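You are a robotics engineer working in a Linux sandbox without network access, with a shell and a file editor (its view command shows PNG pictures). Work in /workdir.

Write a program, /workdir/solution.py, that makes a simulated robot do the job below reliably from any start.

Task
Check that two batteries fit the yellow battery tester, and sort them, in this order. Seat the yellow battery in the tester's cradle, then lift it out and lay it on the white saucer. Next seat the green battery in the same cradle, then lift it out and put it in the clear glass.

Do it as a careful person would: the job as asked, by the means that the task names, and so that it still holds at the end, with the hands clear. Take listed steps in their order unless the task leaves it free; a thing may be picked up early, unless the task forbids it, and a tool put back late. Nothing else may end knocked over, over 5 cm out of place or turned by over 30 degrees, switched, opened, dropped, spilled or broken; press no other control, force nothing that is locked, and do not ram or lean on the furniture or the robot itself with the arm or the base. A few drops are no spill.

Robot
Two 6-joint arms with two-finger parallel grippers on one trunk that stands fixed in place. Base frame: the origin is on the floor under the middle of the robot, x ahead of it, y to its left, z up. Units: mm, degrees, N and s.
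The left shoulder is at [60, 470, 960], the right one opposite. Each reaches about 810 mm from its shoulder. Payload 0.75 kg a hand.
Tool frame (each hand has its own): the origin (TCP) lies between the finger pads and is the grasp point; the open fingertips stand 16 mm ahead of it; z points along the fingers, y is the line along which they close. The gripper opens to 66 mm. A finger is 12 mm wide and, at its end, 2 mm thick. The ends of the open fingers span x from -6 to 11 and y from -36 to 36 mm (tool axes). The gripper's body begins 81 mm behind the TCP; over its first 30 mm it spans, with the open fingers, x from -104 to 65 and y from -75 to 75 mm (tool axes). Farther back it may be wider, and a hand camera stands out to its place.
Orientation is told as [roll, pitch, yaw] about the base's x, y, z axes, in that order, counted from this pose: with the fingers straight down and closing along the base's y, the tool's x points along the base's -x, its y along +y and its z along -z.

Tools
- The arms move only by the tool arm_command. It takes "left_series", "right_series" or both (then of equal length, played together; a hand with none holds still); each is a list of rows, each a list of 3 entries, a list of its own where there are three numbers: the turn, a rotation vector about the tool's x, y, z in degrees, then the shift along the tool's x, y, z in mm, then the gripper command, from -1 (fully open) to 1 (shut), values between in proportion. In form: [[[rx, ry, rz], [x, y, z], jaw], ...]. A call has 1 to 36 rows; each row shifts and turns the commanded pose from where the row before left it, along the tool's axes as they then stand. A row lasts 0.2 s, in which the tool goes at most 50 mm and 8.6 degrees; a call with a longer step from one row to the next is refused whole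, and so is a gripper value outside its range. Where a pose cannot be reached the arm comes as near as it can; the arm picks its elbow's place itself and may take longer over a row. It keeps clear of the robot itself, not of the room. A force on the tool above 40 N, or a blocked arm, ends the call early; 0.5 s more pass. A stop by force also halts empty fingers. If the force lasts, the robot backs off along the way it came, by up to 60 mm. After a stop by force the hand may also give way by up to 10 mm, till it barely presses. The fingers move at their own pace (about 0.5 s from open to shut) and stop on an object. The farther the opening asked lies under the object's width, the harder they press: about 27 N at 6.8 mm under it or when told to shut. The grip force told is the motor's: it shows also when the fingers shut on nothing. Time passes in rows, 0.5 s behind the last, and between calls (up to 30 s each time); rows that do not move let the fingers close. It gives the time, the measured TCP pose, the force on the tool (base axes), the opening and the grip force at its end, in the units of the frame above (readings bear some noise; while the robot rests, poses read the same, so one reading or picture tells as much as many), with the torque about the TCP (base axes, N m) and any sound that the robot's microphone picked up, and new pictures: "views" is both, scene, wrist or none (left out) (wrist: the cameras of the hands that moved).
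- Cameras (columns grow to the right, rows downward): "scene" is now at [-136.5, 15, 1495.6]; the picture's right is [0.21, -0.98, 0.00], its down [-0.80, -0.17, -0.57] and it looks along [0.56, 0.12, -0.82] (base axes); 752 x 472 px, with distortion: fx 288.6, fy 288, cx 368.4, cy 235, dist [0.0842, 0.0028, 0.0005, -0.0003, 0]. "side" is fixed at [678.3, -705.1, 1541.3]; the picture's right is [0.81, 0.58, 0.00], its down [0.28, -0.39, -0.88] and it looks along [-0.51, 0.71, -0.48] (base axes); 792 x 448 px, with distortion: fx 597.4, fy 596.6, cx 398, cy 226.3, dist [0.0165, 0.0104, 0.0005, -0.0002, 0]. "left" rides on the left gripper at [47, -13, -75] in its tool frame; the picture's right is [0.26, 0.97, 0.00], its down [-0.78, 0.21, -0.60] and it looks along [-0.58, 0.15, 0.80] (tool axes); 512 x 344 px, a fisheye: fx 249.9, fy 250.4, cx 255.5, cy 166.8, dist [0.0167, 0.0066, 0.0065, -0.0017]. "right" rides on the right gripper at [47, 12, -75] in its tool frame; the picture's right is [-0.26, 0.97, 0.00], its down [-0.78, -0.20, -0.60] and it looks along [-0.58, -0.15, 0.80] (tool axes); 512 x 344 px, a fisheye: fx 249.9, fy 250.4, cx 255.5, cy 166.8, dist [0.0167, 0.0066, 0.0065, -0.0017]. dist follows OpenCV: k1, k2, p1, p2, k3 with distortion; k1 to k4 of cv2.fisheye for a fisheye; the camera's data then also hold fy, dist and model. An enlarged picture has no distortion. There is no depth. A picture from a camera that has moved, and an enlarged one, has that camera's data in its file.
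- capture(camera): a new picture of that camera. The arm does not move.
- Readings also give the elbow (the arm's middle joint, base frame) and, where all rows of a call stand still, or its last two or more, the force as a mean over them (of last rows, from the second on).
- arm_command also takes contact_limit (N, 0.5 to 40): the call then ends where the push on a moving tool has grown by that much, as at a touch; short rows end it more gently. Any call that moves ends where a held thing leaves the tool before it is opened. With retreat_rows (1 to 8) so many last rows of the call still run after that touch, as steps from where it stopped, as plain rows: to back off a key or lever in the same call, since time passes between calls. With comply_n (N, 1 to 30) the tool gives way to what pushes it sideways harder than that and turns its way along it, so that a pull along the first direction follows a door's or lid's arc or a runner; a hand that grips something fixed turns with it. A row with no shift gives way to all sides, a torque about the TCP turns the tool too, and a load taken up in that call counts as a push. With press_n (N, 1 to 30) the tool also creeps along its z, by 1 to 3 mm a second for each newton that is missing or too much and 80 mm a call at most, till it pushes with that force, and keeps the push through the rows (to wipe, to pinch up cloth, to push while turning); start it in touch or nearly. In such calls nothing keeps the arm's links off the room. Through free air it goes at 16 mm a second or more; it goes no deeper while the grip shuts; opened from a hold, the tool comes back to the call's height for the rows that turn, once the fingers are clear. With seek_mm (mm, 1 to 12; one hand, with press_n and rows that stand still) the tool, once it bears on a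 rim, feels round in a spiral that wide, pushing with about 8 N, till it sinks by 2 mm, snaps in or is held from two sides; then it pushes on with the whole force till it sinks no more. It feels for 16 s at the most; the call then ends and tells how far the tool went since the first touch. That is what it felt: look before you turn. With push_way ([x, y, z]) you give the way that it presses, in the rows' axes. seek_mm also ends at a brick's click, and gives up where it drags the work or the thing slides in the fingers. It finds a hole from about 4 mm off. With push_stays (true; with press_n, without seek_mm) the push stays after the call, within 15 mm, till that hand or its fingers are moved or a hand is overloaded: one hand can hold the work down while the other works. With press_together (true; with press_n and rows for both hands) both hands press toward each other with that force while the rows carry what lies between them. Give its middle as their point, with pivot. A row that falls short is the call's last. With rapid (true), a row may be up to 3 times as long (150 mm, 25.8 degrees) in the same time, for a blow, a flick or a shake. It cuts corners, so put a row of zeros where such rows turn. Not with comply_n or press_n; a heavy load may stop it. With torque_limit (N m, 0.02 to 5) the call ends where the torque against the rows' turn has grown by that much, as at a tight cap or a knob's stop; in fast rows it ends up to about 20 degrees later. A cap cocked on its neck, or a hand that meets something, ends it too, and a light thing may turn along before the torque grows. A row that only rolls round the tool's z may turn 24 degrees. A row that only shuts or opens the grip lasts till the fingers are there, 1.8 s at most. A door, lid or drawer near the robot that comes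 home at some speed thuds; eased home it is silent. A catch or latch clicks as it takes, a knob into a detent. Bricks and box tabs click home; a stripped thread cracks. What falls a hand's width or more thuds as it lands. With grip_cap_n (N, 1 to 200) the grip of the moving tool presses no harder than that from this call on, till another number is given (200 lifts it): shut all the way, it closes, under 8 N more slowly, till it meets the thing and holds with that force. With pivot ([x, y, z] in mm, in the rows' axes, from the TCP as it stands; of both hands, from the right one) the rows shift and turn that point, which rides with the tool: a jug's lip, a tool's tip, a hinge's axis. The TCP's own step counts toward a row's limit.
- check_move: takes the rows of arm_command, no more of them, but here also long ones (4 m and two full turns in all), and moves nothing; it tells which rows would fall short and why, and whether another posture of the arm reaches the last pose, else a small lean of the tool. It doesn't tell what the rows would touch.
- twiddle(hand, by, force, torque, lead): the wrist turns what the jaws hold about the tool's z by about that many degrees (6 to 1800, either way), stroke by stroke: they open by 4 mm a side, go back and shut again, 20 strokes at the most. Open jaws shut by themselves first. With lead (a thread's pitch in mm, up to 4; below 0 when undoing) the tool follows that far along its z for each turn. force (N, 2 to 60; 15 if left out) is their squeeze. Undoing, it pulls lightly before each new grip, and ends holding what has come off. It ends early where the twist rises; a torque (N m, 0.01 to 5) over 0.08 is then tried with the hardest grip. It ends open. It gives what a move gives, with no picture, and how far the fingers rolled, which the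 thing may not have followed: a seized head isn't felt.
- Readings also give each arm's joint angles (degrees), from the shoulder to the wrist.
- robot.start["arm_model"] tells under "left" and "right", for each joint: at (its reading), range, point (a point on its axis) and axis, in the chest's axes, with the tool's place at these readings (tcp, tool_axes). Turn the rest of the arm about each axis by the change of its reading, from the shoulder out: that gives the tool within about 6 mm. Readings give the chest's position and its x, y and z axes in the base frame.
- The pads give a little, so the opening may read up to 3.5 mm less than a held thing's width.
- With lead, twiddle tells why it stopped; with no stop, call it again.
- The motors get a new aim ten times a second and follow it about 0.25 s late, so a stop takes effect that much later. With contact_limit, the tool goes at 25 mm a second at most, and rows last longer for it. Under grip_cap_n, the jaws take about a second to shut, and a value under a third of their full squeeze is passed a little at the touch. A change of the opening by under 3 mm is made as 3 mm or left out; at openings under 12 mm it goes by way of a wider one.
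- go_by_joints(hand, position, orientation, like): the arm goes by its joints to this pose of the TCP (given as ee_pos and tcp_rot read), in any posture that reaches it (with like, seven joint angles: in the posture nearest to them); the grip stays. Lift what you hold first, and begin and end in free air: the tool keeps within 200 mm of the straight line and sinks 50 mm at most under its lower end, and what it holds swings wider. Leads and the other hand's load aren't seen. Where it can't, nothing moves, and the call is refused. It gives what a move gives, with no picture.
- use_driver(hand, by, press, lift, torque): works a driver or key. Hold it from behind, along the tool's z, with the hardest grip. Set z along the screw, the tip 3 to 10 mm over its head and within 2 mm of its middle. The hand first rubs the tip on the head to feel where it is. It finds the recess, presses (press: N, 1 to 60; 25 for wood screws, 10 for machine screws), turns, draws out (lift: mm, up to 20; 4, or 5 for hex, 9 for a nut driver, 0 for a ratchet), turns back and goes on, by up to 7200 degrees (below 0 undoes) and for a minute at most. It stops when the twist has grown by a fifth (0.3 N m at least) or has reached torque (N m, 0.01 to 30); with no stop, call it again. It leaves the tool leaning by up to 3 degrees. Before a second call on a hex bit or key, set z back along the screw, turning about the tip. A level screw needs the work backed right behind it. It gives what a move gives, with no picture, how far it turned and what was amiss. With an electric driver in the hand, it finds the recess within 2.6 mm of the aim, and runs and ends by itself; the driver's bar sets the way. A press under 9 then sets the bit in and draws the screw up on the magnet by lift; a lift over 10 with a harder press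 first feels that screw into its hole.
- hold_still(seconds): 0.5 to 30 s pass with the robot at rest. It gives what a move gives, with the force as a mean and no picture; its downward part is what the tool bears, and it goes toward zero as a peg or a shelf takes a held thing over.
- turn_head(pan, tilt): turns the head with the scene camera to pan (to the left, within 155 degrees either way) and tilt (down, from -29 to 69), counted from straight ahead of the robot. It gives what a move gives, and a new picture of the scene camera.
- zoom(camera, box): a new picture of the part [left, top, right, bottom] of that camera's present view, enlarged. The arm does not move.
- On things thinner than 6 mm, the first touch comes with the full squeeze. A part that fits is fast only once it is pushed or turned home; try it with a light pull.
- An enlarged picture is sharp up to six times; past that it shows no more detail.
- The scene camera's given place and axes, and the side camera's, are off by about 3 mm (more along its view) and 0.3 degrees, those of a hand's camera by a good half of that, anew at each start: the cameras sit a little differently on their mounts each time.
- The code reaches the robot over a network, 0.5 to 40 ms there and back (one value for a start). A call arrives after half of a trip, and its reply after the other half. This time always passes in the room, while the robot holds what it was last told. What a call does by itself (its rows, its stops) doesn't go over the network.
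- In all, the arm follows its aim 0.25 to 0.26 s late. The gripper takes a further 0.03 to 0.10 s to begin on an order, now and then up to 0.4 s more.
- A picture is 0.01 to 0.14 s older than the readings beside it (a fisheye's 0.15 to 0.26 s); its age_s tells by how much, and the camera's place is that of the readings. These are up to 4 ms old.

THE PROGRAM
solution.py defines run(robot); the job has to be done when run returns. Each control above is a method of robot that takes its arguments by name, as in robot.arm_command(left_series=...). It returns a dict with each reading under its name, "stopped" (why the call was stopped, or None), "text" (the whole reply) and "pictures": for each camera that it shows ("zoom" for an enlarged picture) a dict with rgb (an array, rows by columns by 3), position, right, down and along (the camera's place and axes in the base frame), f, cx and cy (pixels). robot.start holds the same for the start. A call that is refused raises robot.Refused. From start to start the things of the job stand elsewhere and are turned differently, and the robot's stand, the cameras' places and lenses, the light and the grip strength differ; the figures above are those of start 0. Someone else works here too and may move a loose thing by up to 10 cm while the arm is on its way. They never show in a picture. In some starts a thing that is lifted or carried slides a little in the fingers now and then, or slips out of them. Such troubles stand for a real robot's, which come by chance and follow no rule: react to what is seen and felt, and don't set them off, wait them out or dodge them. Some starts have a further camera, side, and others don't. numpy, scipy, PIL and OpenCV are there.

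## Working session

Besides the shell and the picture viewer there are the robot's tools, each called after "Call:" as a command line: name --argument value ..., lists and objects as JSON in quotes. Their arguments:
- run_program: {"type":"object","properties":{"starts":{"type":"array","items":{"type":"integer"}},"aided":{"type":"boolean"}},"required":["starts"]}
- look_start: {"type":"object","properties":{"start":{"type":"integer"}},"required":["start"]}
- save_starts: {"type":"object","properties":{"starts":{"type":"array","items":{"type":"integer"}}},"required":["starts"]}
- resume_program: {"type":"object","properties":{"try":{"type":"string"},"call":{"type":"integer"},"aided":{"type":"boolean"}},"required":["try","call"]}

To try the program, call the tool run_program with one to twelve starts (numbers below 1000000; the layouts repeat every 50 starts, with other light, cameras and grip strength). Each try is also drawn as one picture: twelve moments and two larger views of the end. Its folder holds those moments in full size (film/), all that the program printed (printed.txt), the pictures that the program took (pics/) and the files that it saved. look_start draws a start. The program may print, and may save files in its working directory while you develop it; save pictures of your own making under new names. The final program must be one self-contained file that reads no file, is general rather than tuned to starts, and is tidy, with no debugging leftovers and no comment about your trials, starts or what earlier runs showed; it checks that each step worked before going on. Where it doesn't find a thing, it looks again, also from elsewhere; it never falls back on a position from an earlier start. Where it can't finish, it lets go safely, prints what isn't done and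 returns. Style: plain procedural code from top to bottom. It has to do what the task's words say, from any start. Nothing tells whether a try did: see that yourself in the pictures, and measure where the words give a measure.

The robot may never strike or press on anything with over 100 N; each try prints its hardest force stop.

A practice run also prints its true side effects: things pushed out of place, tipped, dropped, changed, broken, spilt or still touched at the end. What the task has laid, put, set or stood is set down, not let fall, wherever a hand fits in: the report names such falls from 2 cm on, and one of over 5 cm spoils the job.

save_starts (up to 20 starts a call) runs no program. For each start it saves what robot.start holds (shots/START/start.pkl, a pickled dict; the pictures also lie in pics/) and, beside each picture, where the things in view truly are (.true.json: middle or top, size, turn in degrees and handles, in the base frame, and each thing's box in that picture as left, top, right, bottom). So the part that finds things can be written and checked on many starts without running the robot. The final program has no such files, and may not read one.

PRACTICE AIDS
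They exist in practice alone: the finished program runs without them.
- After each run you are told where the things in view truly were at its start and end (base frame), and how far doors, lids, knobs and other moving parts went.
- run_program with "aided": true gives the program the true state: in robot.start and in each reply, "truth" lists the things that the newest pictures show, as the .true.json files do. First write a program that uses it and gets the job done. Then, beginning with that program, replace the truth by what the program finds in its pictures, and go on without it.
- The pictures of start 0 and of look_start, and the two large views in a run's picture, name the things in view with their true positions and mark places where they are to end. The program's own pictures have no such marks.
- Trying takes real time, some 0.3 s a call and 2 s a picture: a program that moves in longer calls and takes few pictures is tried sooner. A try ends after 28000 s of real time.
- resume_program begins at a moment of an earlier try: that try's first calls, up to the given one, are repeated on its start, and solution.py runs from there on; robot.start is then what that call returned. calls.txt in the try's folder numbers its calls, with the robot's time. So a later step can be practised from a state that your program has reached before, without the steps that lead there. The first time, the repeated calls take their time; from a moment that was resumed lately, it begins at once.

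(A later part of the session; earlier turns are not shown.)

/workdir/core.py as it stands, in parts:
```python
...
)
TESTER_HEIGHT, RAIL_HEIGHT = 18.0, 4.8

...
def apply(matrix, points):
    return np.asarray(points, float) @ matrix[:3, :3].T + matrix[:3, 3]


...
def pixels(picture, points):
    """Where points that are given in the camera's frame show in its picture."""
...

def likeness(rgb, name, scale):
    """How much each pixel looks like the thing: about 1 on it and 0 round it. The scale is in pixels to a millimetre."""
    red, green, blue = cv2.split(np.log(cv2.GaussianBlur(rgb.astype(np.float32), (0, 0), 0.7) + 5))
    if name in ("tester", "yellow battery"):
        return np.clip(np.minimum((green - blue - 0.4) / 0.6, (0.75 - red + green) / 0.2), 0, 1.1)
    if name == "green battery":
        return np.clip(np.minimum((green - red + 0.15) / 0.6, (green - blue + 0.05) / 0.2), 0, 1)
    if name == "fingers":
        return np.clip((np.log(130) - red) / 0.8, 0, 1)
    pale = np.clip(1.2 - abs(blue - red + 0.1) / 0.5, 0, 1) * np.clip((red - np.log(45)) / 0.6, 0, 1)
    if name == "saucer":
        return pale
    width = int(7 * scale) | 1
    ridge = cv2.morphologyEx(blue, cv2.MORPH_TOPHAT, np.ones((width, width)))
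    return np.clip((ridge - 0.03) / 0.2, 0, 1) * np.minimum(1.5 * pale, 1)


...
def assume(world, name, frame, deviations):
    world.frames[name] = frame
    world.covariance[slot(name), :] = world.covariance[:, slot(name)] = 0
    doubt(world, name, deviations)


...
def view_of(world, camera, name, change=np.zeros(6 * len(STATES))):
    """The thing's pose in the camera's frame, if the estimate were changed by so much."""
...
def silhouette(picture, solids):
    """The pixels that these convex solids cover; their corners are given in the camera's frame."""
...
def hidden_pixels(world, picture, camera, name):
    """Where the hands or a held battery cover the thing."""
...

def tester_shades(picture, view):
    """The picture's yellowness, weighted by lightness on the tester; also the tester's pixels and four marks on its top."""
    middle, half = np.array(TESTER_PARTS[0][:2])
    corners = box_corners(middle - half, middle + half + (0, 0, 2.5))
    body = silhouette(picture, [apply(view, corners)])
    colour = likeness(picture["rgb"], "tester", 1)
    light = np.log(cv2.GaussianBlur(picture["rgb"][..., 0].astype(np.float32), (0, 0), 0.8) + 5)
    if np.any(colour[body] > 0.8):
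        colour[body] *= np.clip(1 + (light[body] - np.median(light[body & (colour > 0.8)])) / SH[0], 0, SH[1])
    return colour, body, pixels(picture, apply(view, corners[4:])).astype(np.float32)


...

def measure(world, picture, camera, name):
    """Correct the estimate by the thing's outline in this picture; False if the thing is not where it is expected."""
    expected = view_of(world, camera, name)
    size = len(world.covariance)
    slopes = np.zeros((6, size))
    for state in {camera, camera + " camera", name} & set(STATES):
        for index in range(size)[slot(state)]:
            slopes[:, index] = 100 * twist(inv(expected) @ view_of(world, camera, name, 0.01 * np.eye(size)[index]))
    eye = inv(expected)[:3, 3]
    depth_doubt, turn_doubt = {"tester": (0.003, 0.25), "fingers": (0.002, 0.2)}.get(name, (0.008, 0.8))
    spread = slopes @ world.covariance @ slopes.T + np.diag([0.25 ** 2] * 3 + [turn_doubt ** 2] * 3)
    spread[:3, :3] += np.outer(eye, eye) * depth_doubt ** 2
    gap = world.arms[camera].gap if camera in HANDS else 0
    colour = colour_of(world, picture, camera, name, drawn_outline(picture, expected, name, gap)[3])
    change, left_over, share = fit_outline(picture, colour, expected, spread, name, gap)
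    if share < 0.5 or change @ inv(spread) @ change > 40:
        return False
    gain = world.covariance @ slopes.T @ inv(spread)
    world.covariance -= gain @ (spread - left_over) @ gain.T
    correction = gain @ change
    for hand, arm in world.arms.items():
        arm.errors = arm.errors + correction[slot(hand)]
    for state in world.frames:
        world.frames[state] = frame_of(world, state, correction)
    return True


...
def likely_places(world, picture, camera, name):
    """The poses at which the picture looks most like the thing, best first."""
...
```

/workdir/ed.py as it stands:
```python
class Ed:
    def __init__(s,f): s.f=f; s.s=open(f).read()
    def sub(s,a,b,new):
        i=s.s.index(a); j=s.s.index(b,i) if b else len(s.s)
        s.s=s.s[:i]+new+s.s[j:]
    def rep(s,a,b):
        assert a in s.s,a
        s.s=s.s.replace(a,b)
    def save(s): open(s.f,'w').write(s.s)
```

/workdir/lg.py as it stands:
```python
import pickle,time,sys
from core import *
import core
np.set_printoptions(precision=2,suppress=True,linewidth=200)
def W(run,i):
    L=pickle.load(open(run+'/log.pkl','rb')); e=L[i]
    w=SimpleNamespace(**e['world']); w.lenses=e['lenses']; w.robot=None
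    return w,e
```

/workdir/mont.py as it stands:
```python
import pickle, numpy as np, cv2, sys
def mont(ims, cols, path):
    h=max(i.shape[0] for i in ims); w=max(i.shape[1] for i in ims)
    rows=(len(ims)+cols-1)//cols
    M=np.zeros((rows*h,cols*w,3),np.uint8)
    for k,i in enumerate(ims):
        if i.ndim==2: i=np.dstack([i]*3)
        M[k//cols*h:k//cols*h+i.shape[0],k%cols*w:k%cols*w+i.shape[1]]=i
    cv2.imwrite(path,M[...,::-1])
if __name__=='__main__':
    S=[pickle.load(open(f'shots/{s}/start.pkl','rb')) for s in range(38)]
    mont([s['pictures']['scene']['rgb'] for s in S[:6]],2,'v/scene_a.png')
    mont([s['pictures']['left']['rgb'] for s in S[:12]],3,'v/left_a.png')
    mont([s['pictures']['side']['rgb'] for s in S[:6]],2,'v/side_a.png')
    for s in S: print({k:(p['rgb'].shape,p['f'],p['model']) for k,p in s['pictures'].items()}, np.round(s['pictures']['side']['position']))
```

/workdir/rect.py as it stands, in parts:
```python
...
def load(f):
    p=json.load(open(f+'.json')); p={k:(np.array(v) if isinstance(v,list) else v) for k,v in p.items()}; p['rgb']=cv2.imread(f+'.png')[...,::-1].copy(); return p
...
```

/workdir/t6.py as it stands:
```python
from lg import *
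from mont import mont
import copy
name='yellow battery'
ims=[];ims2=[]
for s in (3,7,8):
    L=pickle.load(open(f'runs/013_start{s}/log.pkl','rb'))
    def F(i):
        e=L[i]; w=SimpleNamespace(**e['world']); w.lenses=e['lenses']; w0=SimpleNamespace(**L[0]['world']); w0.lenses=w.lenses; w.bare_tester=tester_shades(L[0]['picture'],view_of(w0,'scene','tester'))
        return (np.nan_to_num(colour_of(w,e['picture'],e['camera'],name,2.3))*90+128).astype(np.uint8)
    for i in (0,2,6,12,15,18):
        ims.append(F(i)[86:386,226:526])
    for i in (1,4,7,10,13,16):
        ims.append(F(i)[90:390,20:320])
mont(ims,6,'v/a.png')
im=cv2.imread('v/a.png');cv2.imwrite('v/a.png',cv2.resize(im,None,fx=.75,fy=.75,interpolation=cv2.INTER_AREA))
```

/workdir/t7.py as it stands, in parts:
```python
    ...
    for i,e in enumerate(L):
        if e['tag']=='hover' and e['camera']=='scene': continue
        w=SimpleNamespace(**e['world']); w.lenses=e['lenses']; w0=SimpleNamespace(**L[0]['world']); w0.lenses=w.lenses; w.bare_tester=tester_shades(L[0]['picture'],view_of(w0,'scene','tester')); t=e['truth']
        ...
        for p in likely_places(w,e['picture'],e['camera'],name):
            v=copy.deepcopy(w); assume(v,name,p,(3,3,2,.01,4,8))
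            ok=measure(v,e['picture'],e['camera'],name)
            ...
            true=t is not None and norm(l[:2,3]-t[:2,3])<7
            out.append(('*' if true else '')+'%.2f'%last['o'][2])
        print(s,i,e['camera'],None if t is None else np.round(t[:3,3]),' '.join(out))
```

View /workdir/v/a.png

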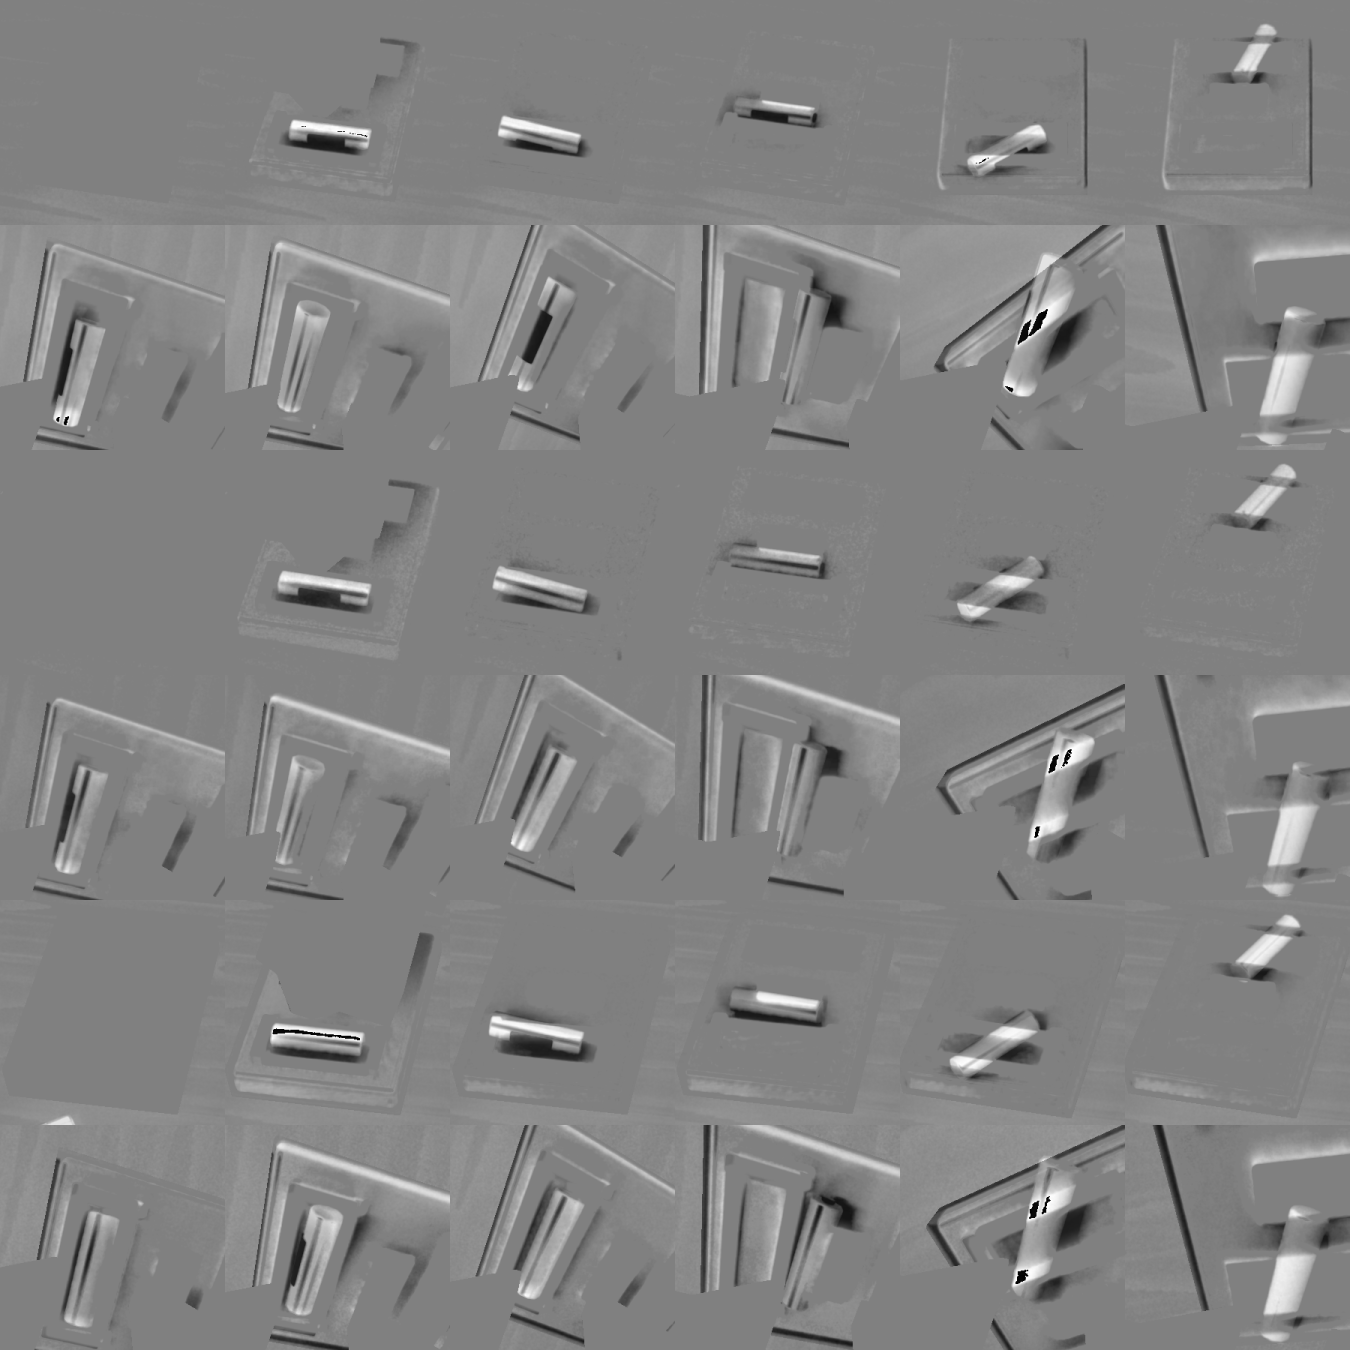

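```bash
cd /workdir && cat > e4.py <<'E'
from ed import Ed
e=Ed('core.py')
e.sub('def tester_shades','def measure(','''def tester_change(world, picture, scale):
    """How much each pixel of a head camera's picture differs from the bare tester; below 0 where it is only shaded."""
    bare, bare_view = world.bare_tester
    marks = [pixels(shot, apply(view, TESTER_BODY[4:])).astype(np.float32)
             for shot, view in ((bare, bare_view), (picture, view_of(world, "scene", "tester")))]
    now = log_colours(picture["rgb"])
    then = cv2.warpPerspective(log_colours(bare["rgb"]), cv2.getPerspectiveTransform(*marks), now.shape[1::-1])
    top = silhouette(picture, [apply(view_of(world, "scene", "tester"), TESTER_BODY[4:])])
    yellow = top & (likeness(picture["rgb"], "tester", scale) > 0.8)
    if yellow.any():
        then += np.median((now - then)[yellow], axis=0)
    slack = np.ones((3, 3))
    red, _, blue = cv2.split(now - np.clip(now, cv2.erode(then, slack), cv2.dilate(then, slack)))
    return np.clip((red + SH[1] * np.maximum(abs(blue - red) - SH[2], 0)) / SH[0], -1, 1)


def colour_of(world, picture, camera, name, scale):
    """The likeness to the thing, unknown where it is hidden or cannot be told from the tester."""
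    colour = likeness(picture["rgb"], name, scale)
    if name == "yellow battery":
        body = silhouette(picture, [apply(view_of(world, camera, "tester"), TESTER_BODY)])
        colour[body] = tester_change(world, picture, scale)[body] if camera == "scene" else np.nan
    colour[hidden_pixels(world, picture, camera, name)] = np.nan
    return colour
SH=[0.35,0.7,0.15]


''')
e.rep('''def likeness(rgb''','''def log_colours(rgb):
    return np.log(cv2.GaussianBlur(rgb.astype(np.float32), (0, 0), 0.7) + 5)


def likeness(rgb''')
e.rep('''cv2.split(np.log(cv2.GaussianBlur(rgb.astype(np.float32), (0, 0), 0.7) + 5))''','cv2.split(log_colours(rgb))')
e.rep('''TESTER_HEIGHT, RAIL''','''TESTER_BODY = np.array([(x, y, z) for z in (-18, 2.5) for y in (-45, 45) for x in (-22.1, 97.9)])
TESTER_HEIGHT, RAIL''')
e.save()
E
python e4.py && sed -i "s/w.bare_tester=tester_shades(/w.bare_tester=(/" t6.py t7.py && python - <<'E'
from ed import Ed
e=Ed('t6.py'); e.rep('(3,7,8)','(3,7,8,5)'); e.rep('for i in (0,2,6,12,15,18):','for i in (2,3,5,6,8,9,11,12,15,18,20,21)[:6 if s==5 else 12]:'); e.rep('(1,4,7,10,13,16)','()'); e.rep('[86:386','[116:366'); e.save()
e=Ed('t7.py'); e.rep("if e['tag']=='hover' and e['camera']=='scene': continue","if e['camera']!='scene': continue"); e.rep("(3,3,2,.01,4,8)","(3,3,.3,.01,.3,8)")
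e.rep("out.append(('*'","out or out.append(str(np.round(np.r_[l[:3,3],np.degrees(np.arctan2(l[1,0],l[0,0]))],1))); out.append(('*'"); e.save()
E
python t6.py && python t7.py
```

```text
3 0 scene None [ -93.2 -115.8  -12.1   29.5] 0.71 0.14 0.27 0.13 0.10 0.50
3 2 scene [ 2. -3.  7.] [ 0.3 -3.2  8.4 88.8] *0.68 *0.70 *0.75 *0.65 0.18 0.23
3 3 scene [ 2. -3.  7.] [ 1.2 -2.9  7.4 89.2] *0.70 *0.57 *0.72 *0.68 0.13 0.22
3 5 scene [-2.  6. 11.] [ 0.9  7.   7.4 83.6] *0.73 *0.73 *0.75 0.15 *0.75 0.13
3 6 scene [-2.  6. 11.] [ 1.1  7.1  7.  84.2] *0.72 *0.72 *0.73 *0.73 0.15 0.15
3 8 scene [-3.  2.  7.] [-3.   1.9  6.7 90.1] *0.78 *0.77 *0.80 *0.75 0.20 *0.78
3 9 scene [-3.  2.  7.] [-3.1  1.8  6.8 90.3] *0.80 *0.78 *0.78 *0.72 0.20 *0.77
3 11 scene [21.  6.  7.] [24.4  7.2  2.8 89.6] *0.55 0.28 0.42 0.27 0.22 0.15
3 12 scene [21.  6.  7.] [25.9  7.8  1.  89.9] *0.65 0.27 0.40 0.25 0.13 0.15
3 14 scene [-13.   1.  12.] [-10.4   2.    9.5 125.3] *0.73 *0.60 *0.68 0.35 0.28 *0.57
3 15 scene [-13.   1.  12.] [-10.6   2.1   9.4 125.3] *0.65 *0.57 *0.67 0.27 *0.60 0.23
3 17 scene [68. -9.  9.] [ 73.2  -9.5   6.2 158.5] *0.70 *0.68 0.41 0.22 0.22 0.40
3 18 scene [68. -9.  9.] [ 73.8  -9.4   5.4 158.6] *0.65 *0.68 0.38 0.25 0.43 0.20
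3 20 scene [24. -5.  7.] [  1.6 -20.4   8.9  97.9] 0.32 0.18 0.33 0.38 0.17 0.42
3 21 scene [24. -5.  7.] [29.2 -4.8  7.1 87.2] *0.33 *0.42 *0.40 *0.47 0.17 *0.45
5 0 scene None [  67.4 -117.7  -11.3   21.7] 1.00 1.00 1.00 1.00 1.00 0.38
5 2 scene [2. 3. 7.] [ 2.9  2.3  6.7 90.1] *0.85 *0.83 *0.85 *0.83 *0.87 0.24
5 3 scene [2. 3. 7.] [ 7.2  5.4  1.4 90. ] *0.83 *0.83 *0.82 *0.82 *0.82 0.18
5 5 scene [-1.  5. 11.] [ 4.3  7.7  5.1 79.4] *0.80 *0.80 *0.75 *0.80 *0.73 0.15
5 6 scene [-1.  5. 11.] [ 4.4  7.7  5.  79.5] *0.83 *0.82 *0.80 *0.78 0.17 *0.75
5 8 scene [ -91. -125. -891.] [104.6 -25.2   6.8  89.8] 0.35 0.13 0.09 0.35 0.22 0.33
5 9 scene [ -91. -125. -891.] 
7 0 scene None 
7 2 scene [2. 0. 7.] [ 0.9  0.   7.8 89.5] *0.62 *0.63 *0.72 *0.62 0.17 *0.73
7 3 scene [2. 0. 7.] [ 2.4  0.7  6.3 89.8] *0.55 *0.60 *0.72 *0.62 0.15 0.08
7 5 scene [-3.  5. 11.] [-0.7  5.8  8.9 82.9] *0.68 *0.68 *0.67 *0.67 *0.65 0.10
7 6 scene [-3.  5. 11.] [ 0.1  6.1  8.1 83.8] *0.73 *0.77 *0.70 *0.77 *0.72 0.17
7 8 scene [ 3. -2.  7.] [ 3.7 -1.8  6.4 89.5] *0.78 *0.78 *0.82 *0.83 *0.85 0.15
7 9 scene [ 3. -2.  7.] [ 4.3 -1.5  5.6 89.9] *0.67 *0.67 *0.67 *0.68 *0.68 0.18
7 11 scene [21.  5.  7.] [29.4  6.5  4.4 89.5] 0.47 *0.42 *0.45 0.23 0.50 *0.42
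7 12 scene [21.  5.  7.] [30.   6.5  3.5 89.6] 0.50 0.48 0.47 0.15 0.42 0.13
7 14 scene [-2. -1. 12.] [ -0.5  -1.    9.8 141. ] *0.92 *0.92 0.23 *0.92 0.26 0.13
7 15 scene [-2. -1. 12.] [ -0.5  -0.9   9.7 141.3] *0.90 *0.92 *0.88 0.22 0.10 0.15
7 17 scene [70. -7.  9.] [ 80.8 -10.2   6.2 157.5] 0.52 *0.65 *0.54 0.17 0.41 0.22
7 18 scene [70. -7.  9.] [ 70.9  -5.9   6.  157. ] *0.70 *0.50 *0.75 0.22 0.27 0.18
7 20 scene [2. 1. 7.] [ 5.8  2.1  4.6 88.3] *0.82 *0.82 *0.84 0.22 0.38 0.35
7 21 scene [2. 1. 7.] [ 4.9  2.   5.2 90.2] *0.85 *0.80 *0.83 *0.83 *0.85 0.22
8 0 scene None [-59.3  23.4  -9.2 125.3] 0.90 0.90 0.90 0.90 0.95 0.32
8 2 scene [1. 1. 7.] [ 1.6  0.9  8.6 89.6] *0.90 *0.92 *0.93 *0.90 *0.93 0.33
8 3 scene [1. 1. 7.] [ 2.4  1.3  7.3 89.8] *0.92 *0.88 *0.95 *0.90 *0.95 0.15
8 5 scene [ 2.  5. 11.] [ 1.9  5.5 10.2 81.3] *0.72 *0.70 *0.48 *0.67 *0.45 0.24
8 6 scene [ 2.  5. 11.] [ 1.8  5.5 10.3 81.4] *0.70 *0.70 *0.73 *0.70 0.18 0.10
8 8 scene [3. 0. 7.] [ 6.7  2.4  2.6 89.9] *0.60 *0.63 *0.65 *0.65 *0.63 0.25
8 9 scene [3. 0. 7.] [ 6.7  2.4  2.6 90. ] *0.62 *0.62 *0.60 *0.62 *0.68 0.18
8 11 scene [24.  3.  7.] [31.5  6.6 -0.4 85.6] 0.82 *0.30 0.83 0.22 *0.77 0.13
8 12 scene [24.  3.  7.] [31.7  6.7 -0.4 85.2] 0.80 0.72 0.78 0.20 0.70 0.13
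8 14 scene [-6. -3. 12.] [ -3.2  -2.2   8.8 143.1] *0.73 *0.77 0.27 *0.47 *0.28 0.22
8 15 scene [-6. -3. 12.] [ -3.6  -2.3   9.2 143.1] *0.78 *0.78 0.22 0.30 *0.63 *0.33
8 17 scene [68. -7.  9.] [ 69.4  -6.1   6.  156. ] *0.67 *0.68 0.56 0.18 *0.72 0.12
8 18 scene [68. -7.  9.] [ 69.4  -6.    6.1 155.9] *0.70 *0.65 0.55 0.17 *0.62 0.20
8 20 scene [ 7. -8. 12.] [ 8.8 -7.5  9.9  7.7] *0.92 *0.90 *0.88 *0.90 0.23 0.22
8 21 scene [ 7. -8. 12.] [10.8 -6.3  6.6  8.2] *0.87 *0.87 *0.85 *0.87 0.15 0.20
```

View /workdir/v/a.png

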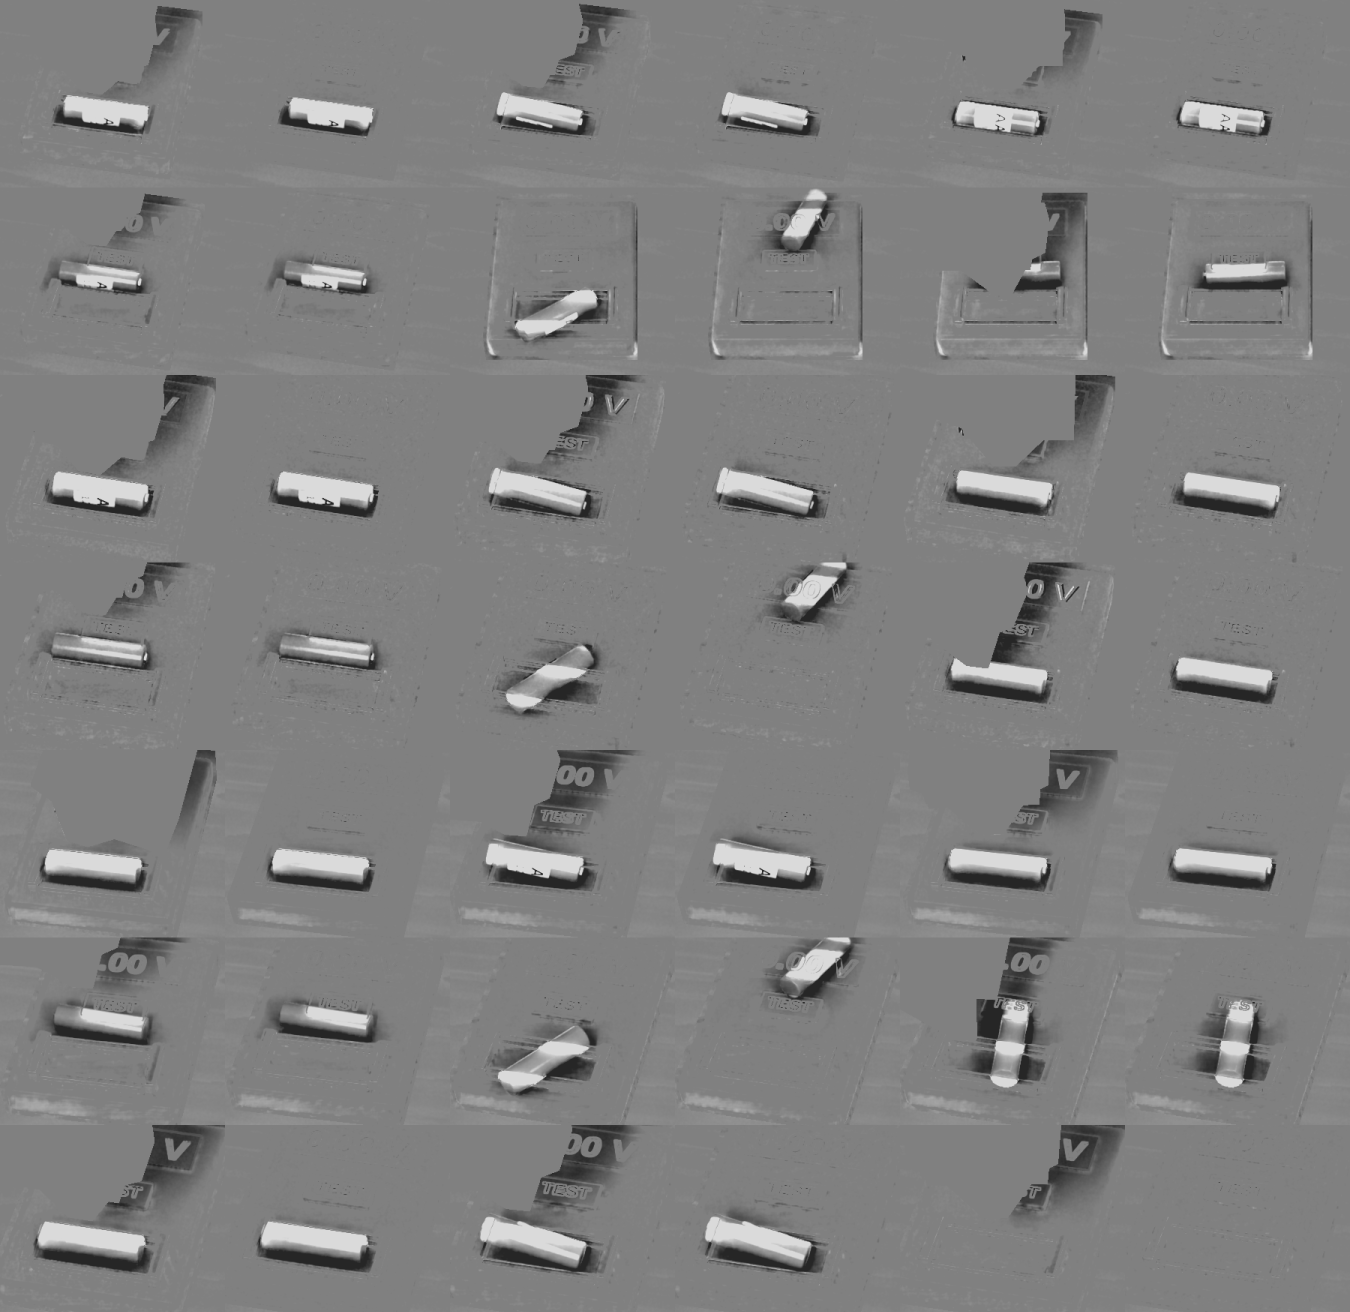

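```bash
cd /workdir && python - <<'E'
from ed import Ed
e=Ed('core.py')
e.rep('''    return np.clip((red + SH[1] * np.maximum(abs(blue - red) - SH[2], 0)) / SH[0], -1, 1)''','''    change = np.clip((red + SH[1] * np.maximum(abs(blue - red) - SH[2], 0)) / SH[0], -1, SH[4])
    near = np.minimum(5 * cv2.GaussianBlur(np.maximum(change, 0), (0, 0), 6 * scale), 1)
    return np.minimum(change + SH[3] * near * (likeness(picture["rgb"], "tester", scale) - 1), 1)''')
e.rep('SH=[0.35,0.7,0.15]','SH=[0.35,0.7,0.15,1,2]')
e.save()
E
cat > t7.py <<'E'
from lg import *
import copy
name='yellow battery'
last={}
f0=core.fit_outline
def f(*a):
    o=f0(*a); last['o']=o; return o[0],o[1],1
core.fit_outline=f
def loc(w):
    l=inv(w.frames['tester'])@w.frames[name]; a=l[:3,0]*np.sign(l[1,0])
    return np.r_[l[:2,3],np.degrees(np.arctan2(a[1],a[0]))]
for s in (3,5,7,8):
    L=pickle.load(open(f'runs/013_start{s}/log.pkl','rb'))
    for i,e in enumerate(L):
        if e['camera']!='scene' or i==0: continue
        if i%3==2 and i not in (2,8,11): continue
        w=SimpleNamespace(**e['world']); w.lenses=e['lenses']; t=e['truth']
        w0=SimpleNamespace(**L[0]['world']); w0.lenses=w.lenses; w.bare_tester=(L[0]['picture'],view_of(w0,'scene','tester'))
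        out=[]
        for sh in eval(sys.argv[1]):
          core.SH[:]=sh
          for p in likely_places(w,e['picture'],e['camera'],name)[:1]:
            v=copy.deepcopy(w); assume(v,name,p,(3,3,.3,.01,.3,8))
            ok=measure(v,e['picture'],e['camera'],name)
            out.append('%5.1f %5.1f %4.0f s%.2f |'%(*loc(v),last['o'][2]))
        print(s,'%2d'%i,'%4.0f %3.0f %3.0f %4.0f |'%(*t[:3,3],np.degrees(np.arctan2(t[1,0],t[0,0]))%180),' '.join(out))
E
python t7.py "[[.35,.7,.15,0,1],[.35,.7,.15,1,2],[.5,.7,.15,1,2],[.4,.5,.15,1.3,3]]"
```

```text
3  2    2  -3   7   90 |   1.6  -2.8   89 s0.68 |   2.0  -2.7   89 s0.72 |   1.9  -2.6   89 s0.80 |   2.0  -2.4   89 s0.68 |
3  3    2  -3   7   90 |   1.6  -2.8   89 s0.70 |   2.1  -2.7   90 s0.60 |   2.2  -2.3   89 s0.72 |   2.0  -2.4   89 s0.70 |
3  6   -2   6  11   91 |   1.3   7.2   84 s0.72 |   1.2   7.1   84 s0.82 |   1.1   7.0   84 s0.82 |   1.1   7.1   84 s0.83 |
3  8   -3   2   7   90 |  -3.2   1.9   90 s0.78 |  -3.3   1.7   90 s0.88 |  -3.3   1.7   90 s0.83 |  -3.3   2.1   90 s0.85 |
3  9   -3   2   7   90 |  -3.1   1.8   90 s0.80 |  -3.2   1.7   90 s0.87 |  -3.2   1.7   90 s0.82 |  -3.2   2.0   90 s0.83 |
3 11   21   6   7   89 |  21.0   6.3   90 s0.55 |  20.4   5.9   89 s0.60 |  20.6   6.2   89 s0.58 |  20.5   6.2   89 s0.65 |
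3 12   21   6   7   89 |  21.1   6.5   90 s0.65 |  20.6   6.0   89 s0.63 |  20.7   6.4   89 s0.63 |  20.9   6.4   89 s0.70 |
3 15  -13   1  12  125 |  -8.4   2.3  125 s0.65 |  -8.5   2.2  127 s0.67 |  -8.6   2.2  127 s0.63 |  -8.6   2.2  127 s0.63 |
3 18   68  -9   9  161 |  72.4  -9.5  159 s0.65 |  71.9  -9.3  158 s0.68 |  71.7  -9.3  158 s0.68 |  71.3  -9.0  159 s0.67 |
3 21   24  -5   7   93 |  29.4  -4.8   87 s0.33 |  24.0  -5.1   94 s0.47 |  25.9  -5.1   91 s0.58 |  23.2  -5.2   92 s0.53 |
5  2    2   3   7   90 |   2.8   2.2   90 s0.85 |   2.8   3.3   90 s0.83 |   2.6   3.2   90 s0.80 |   2.7   3.3   90 s0.83 |
5  3    2   3   7   90 |   2.9   3.7   90 s0.83 |   2.8   3.4   90 s0.85 |   2.6   3.3   90 s0.88 |   2.7   3.4   90 s0.88 |
5  6   -1   5  11   86 |   3.0   7.1   79 s0.83 |   2.8   6.9   80 s0.82 |   2.7   6.8   79 s0.82 |   2.7   6.8   79 s0.83 |
5  8  -91 -125 -891   91 | 104.5 -25.2   90 s0.35 | 104.5 -25.2   90 s0.35 | 104.5 -25.2   90 s0.35 | 104.5 -25.2   90 s0.35 |
5  9  -91 -125 -891   91 | 
7  2    2   0   7   90 |   1.6   0.2   90 s0.62 |   1.9   0.6   90 s0.67 |   1.9   0.6   90 s0.73 |   1.9   0.6   90 s0.65 |
7  3    2   0   7   90 |   1.9   0.5   90 s0.55 |   2.0   0.7   90 s0.62 |   2.0   0.7   90 s0.72 |   2.0   0.7   90 s0.63 |
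7  6   -3   5  11   89 |   1.1   6.3   84 s0.73 |   1.1   6.3   83 s0.90 |   1.0   6.2   82 s0.90 |   1.0   6.2   82 s0.90 |
7  8    3  -2   7   90 |   3.4  -1.9   89 s0.78 |   3.2  -2.0   89 s0.75 |   3.0  -2.1   90 s0.83 |   3.1  -2.1   90 s0.85 |
7  9    3  -2   7   90 |   3.3  -1.8   90 s0.67 |   3.2  -1.8   90 s0.65 |   3.1  -1.8   90 s0.90 |   3.2  -1.8   90 s0.80 |
7 11   21   5   7   90 |  27.2   5.9   89 s0.47 |  20.1   5.1   90 s0.65 |  20.0   5.0   90 s0.58 |  20.0   4.9   90 s0.60 |
7 12   21   5   7   90 |  27.2   5.8   90 s0.50 |  20.0   4.0   90 s0.63 |  20.0   4.0   90 s0.57 |  20.0   4.0   90 s0.58 |
7 15   -2  -1  12  141 |   1.8  -0.3  141 s0.90 |   1.8  -0.3  141 s0.80 |   1.8  -0.3  141 s0.75 |   1.8  -0.3  141 s0.75 |
7 18   70  -7   9  160 |  70.2  -6.1  157 s0.70 |  70.3  -6.2  157 s0.75 |  70.3  -6.2  157 s0.77 |  70.4  -6.2  157 s0.77 |
7 21    2   1   7   90 |   3.6   1.6   90 s0.85 |   3.5   1.5   90 s0.82 |   3.4   1.5   90 s0.75 |   3.6   1.4   90 s0.78 |
8  2    1   1   7   90 |   3.0   1.4   90 s0.90 |   2.4   2.0   90 s0.80 |   2.2   1.9   90 s0.87 |   2.3   2.1   90 s0.92 |
8  3    1   1   7   90 |   2.7   1.5   90 s0.92 |   2.8   1.7   90 s0.82 |   2.1   1.9   90 s0.90 |   2.2   2.0   90 s0.92 |
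8  6    2   5  11   90 |   4.5   6.6   81 s0.70 |   4.5   7.2   84 s0.52 |   4.3   7.1   84 s0.60 |   4.5   7.2   83 s0.62 |
8  8    3   0   7   90 |   3.3   1.1   90 s0.60 |   3.2   1.1   90 s0.57 |   3.1   1.0   90 s0.80 |   3.3   1.1   90 s0.63 |
8  9    3   0   7   90 |   3.3   1.1   90 s0.62 |   3.2   1.1   90 s0.60 |   3.1   1.1   90 s0.82 |   3.2   1.1   90 s0.60 |
8 11   24   3   7   86 |  25.5   4.3   86 s0.82 |  25.4   4.2   85 s0.72 |  25.0   4.0   86 s0.68 |  25.4   4.2   85 s0.75 |
8 12   24   3   7   86 |  25.6   4.3   85 s0.80 |  25.6   4.4   85 s0.78 |  25.1   4.2   86 s0.72 |  25.5   4.4   85 s0.78 |
8 15   -6  -3  12  143 |  -1.8  -1.5  143 s0.78 |  -1.9  -1.5  143 s0.68 |  -1.9  -1.6  143 s0.80 |  -2.1  -1.7  143 s0.70 |
8 18   68  -7   9  160 |  68.8  -6.3  156 s0.70 |  68.8  -6.5  155 s0.68 |  68.7  -6.6  156 s0.75 |  68.8  -6.5  155 s0.73 |
8 21    7  -8  12    8 |  10.6  -6.4    8 s0.87 |  10.8  -6.4    8 s0.88 |  10.8  -6.5    8 s0.90 |  10.8  -6.4    7 s0.88 |
```

```bash
cd /workdir && cat > sh.py <<'E'
import re,glob,sys,collections,numpy as np
D=collections.defaultdict(list)
for r in sys.argv[1:]:
  for f in glob.glob(f'runs/{r}_*/log.txt'):
    for l in open(f):
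        m=re.match(r'\s+M(\d+) (\w+) (.*?) (ok|FAIL) share ([\d.]+) chi (\d+)',l)
        if m: D[m[2],m[3]].append((float(m[5]),int(m[6]),m[4],f[5:-8].replace('start','')+':'+m[1]))
for k,v in sorted(D.items()):
    ok=sorted(x for x in v if x[2]=='ok')
    print(k,len(v),'share',np.percentile([x[0] for x in ok],[10,50]).round(2),[(x[0],x[3]) for x in ok[:2]],'chi',[(x[1],x[3]) for x in sorted(ok,key=lambda x:-x[1])[:2]],'FAIL',[(x[0],x[1],x[3]) for x in v if x[2]!='ok'][:6],len(v)-len(ok))
E
python sh.py 010 011; python - <<'E'
from lg import *
from mont import mont
ims=[]
for r in ('010_start0','011_start3','011_start5','011_start10'):
    L=pickle.load(open(f'runs/{r}/log.pkl','rb'))
    for e in L[-2:]:
        im=e['picture']['rgb']; x=(im.shape[1]-472)//2; im=im[:472,x:x+472]
        ims+=[cv2.resize(i,None,fx=.5,fy=.5,interpolation=cv2.INTER_AREA) for i in (im,(likeness(im,'green battery',1)*255).astype(np.uint8))]
mont(ims,4,'v/a.png')
E
```

```text
('left', 'fingers') 72 share [0.72 0.95] [(0.51, '011_4:49'), (0.53, '010_0:11')] chi [(2, '011_1:5'), (2, '011_2:5')] FAIL [] 0
('left', 'glass') 20 share [0.84 0.98] [(0.8, '011_10:59'), (0.83, '011_5:57')] chi [(4, '011_10:54'), (2, '011_5:57')] FAIL [] 0
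('left', 'green battery') 46 share [0.74 0.93] [(0.63, '010_0:43'), (0.72, '011_3:37')] chi [(6, '010_0:43'), (6, '010_0:34')] FAIL [(0.43, 3, '011_4:46')] 1
('left', 'saucer') 5 share [0.89 0.97] [(0.88, '011_10:33'), (0.91, '011_3:32')] chi [(8, '011_10:33'), (6, '011_3:32')] FAIL [] 0
('left', 'tester') 74 share [0.88 0.96] [(0.69, '011_3:50'), (0.81, '010_0:49')] chi [(35, '010_0:39'), (10, '010_0:20')] FAIL [(0.32, 6, '011_4:45'), (0.12, 16, '011_4:50')] 2
('left', 'yellow battery') 66 share [0.63 0.83] [(0.53, '011_3:22'), (0.54, '011_1:19')] chi [(39, '011_5:30'), (17, '011_4:34')] FAIL [(0.5, 264, '010_0:28'), (0.48, 126, '010_0:29'), (0.34, 6, '011_3:16'), (0.03, 8, '011_3:18'), (0.48, 176, '011_3:29'), (0.54, 279, '011_3:30')] 29
('scene', 'glass') 21 share [0.68 0.85] [(0.6, '011_2:2'), (0.66, '011_5:2')] chi [(4, '011_1:2'), (3, '011_8:2')] FAIL [(0.42, 0, '011_6:2'), (0.4, 0, '011_6:4'), (0.4, 0, '011_6:7'), (0.31, 2, '011_9:4')] 4
('scene', 'green battery') 19 share [0.82 0.85] [(0.7, '011_5:46'), (0.78, '011_2:4')] chi [(8, '011_5:46'), (5, '011_3:46')] FAIL [(0.0, 0, '011_4:48')] 1
('scene', 'saucer') 11 share [1. 1.] [(1.0, '011_2:1'), (1.0, '011_9:1')] chi [(2, '011_10:1'), (2, '011_1:1')] FAIL [] 0
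('scene', 'tester') 28 share [0.72 0.85] [(0.67, '011_2:24'), (0.7, '010_0:44')] chi [(24, '010_0:44'), (13, '010_0:22')] FAIL [(0.27, 13, '011_4:47')] 1
('scene', 'yellow battery') 24 share [0.6  0.83] [(0.52, '011_8:10'), (0.53, '011_8:3')] chi [(18, '011_7:3'), (3, '011_8:3')] FAIL [(0.75, 40, '010_0:23'), (0.17, 4, '011_3:24'), (0.65, 48, '011_4:25'), (0.63, 61, '011_10:25'), (0.47, 38, '011_2:25')] 5
```

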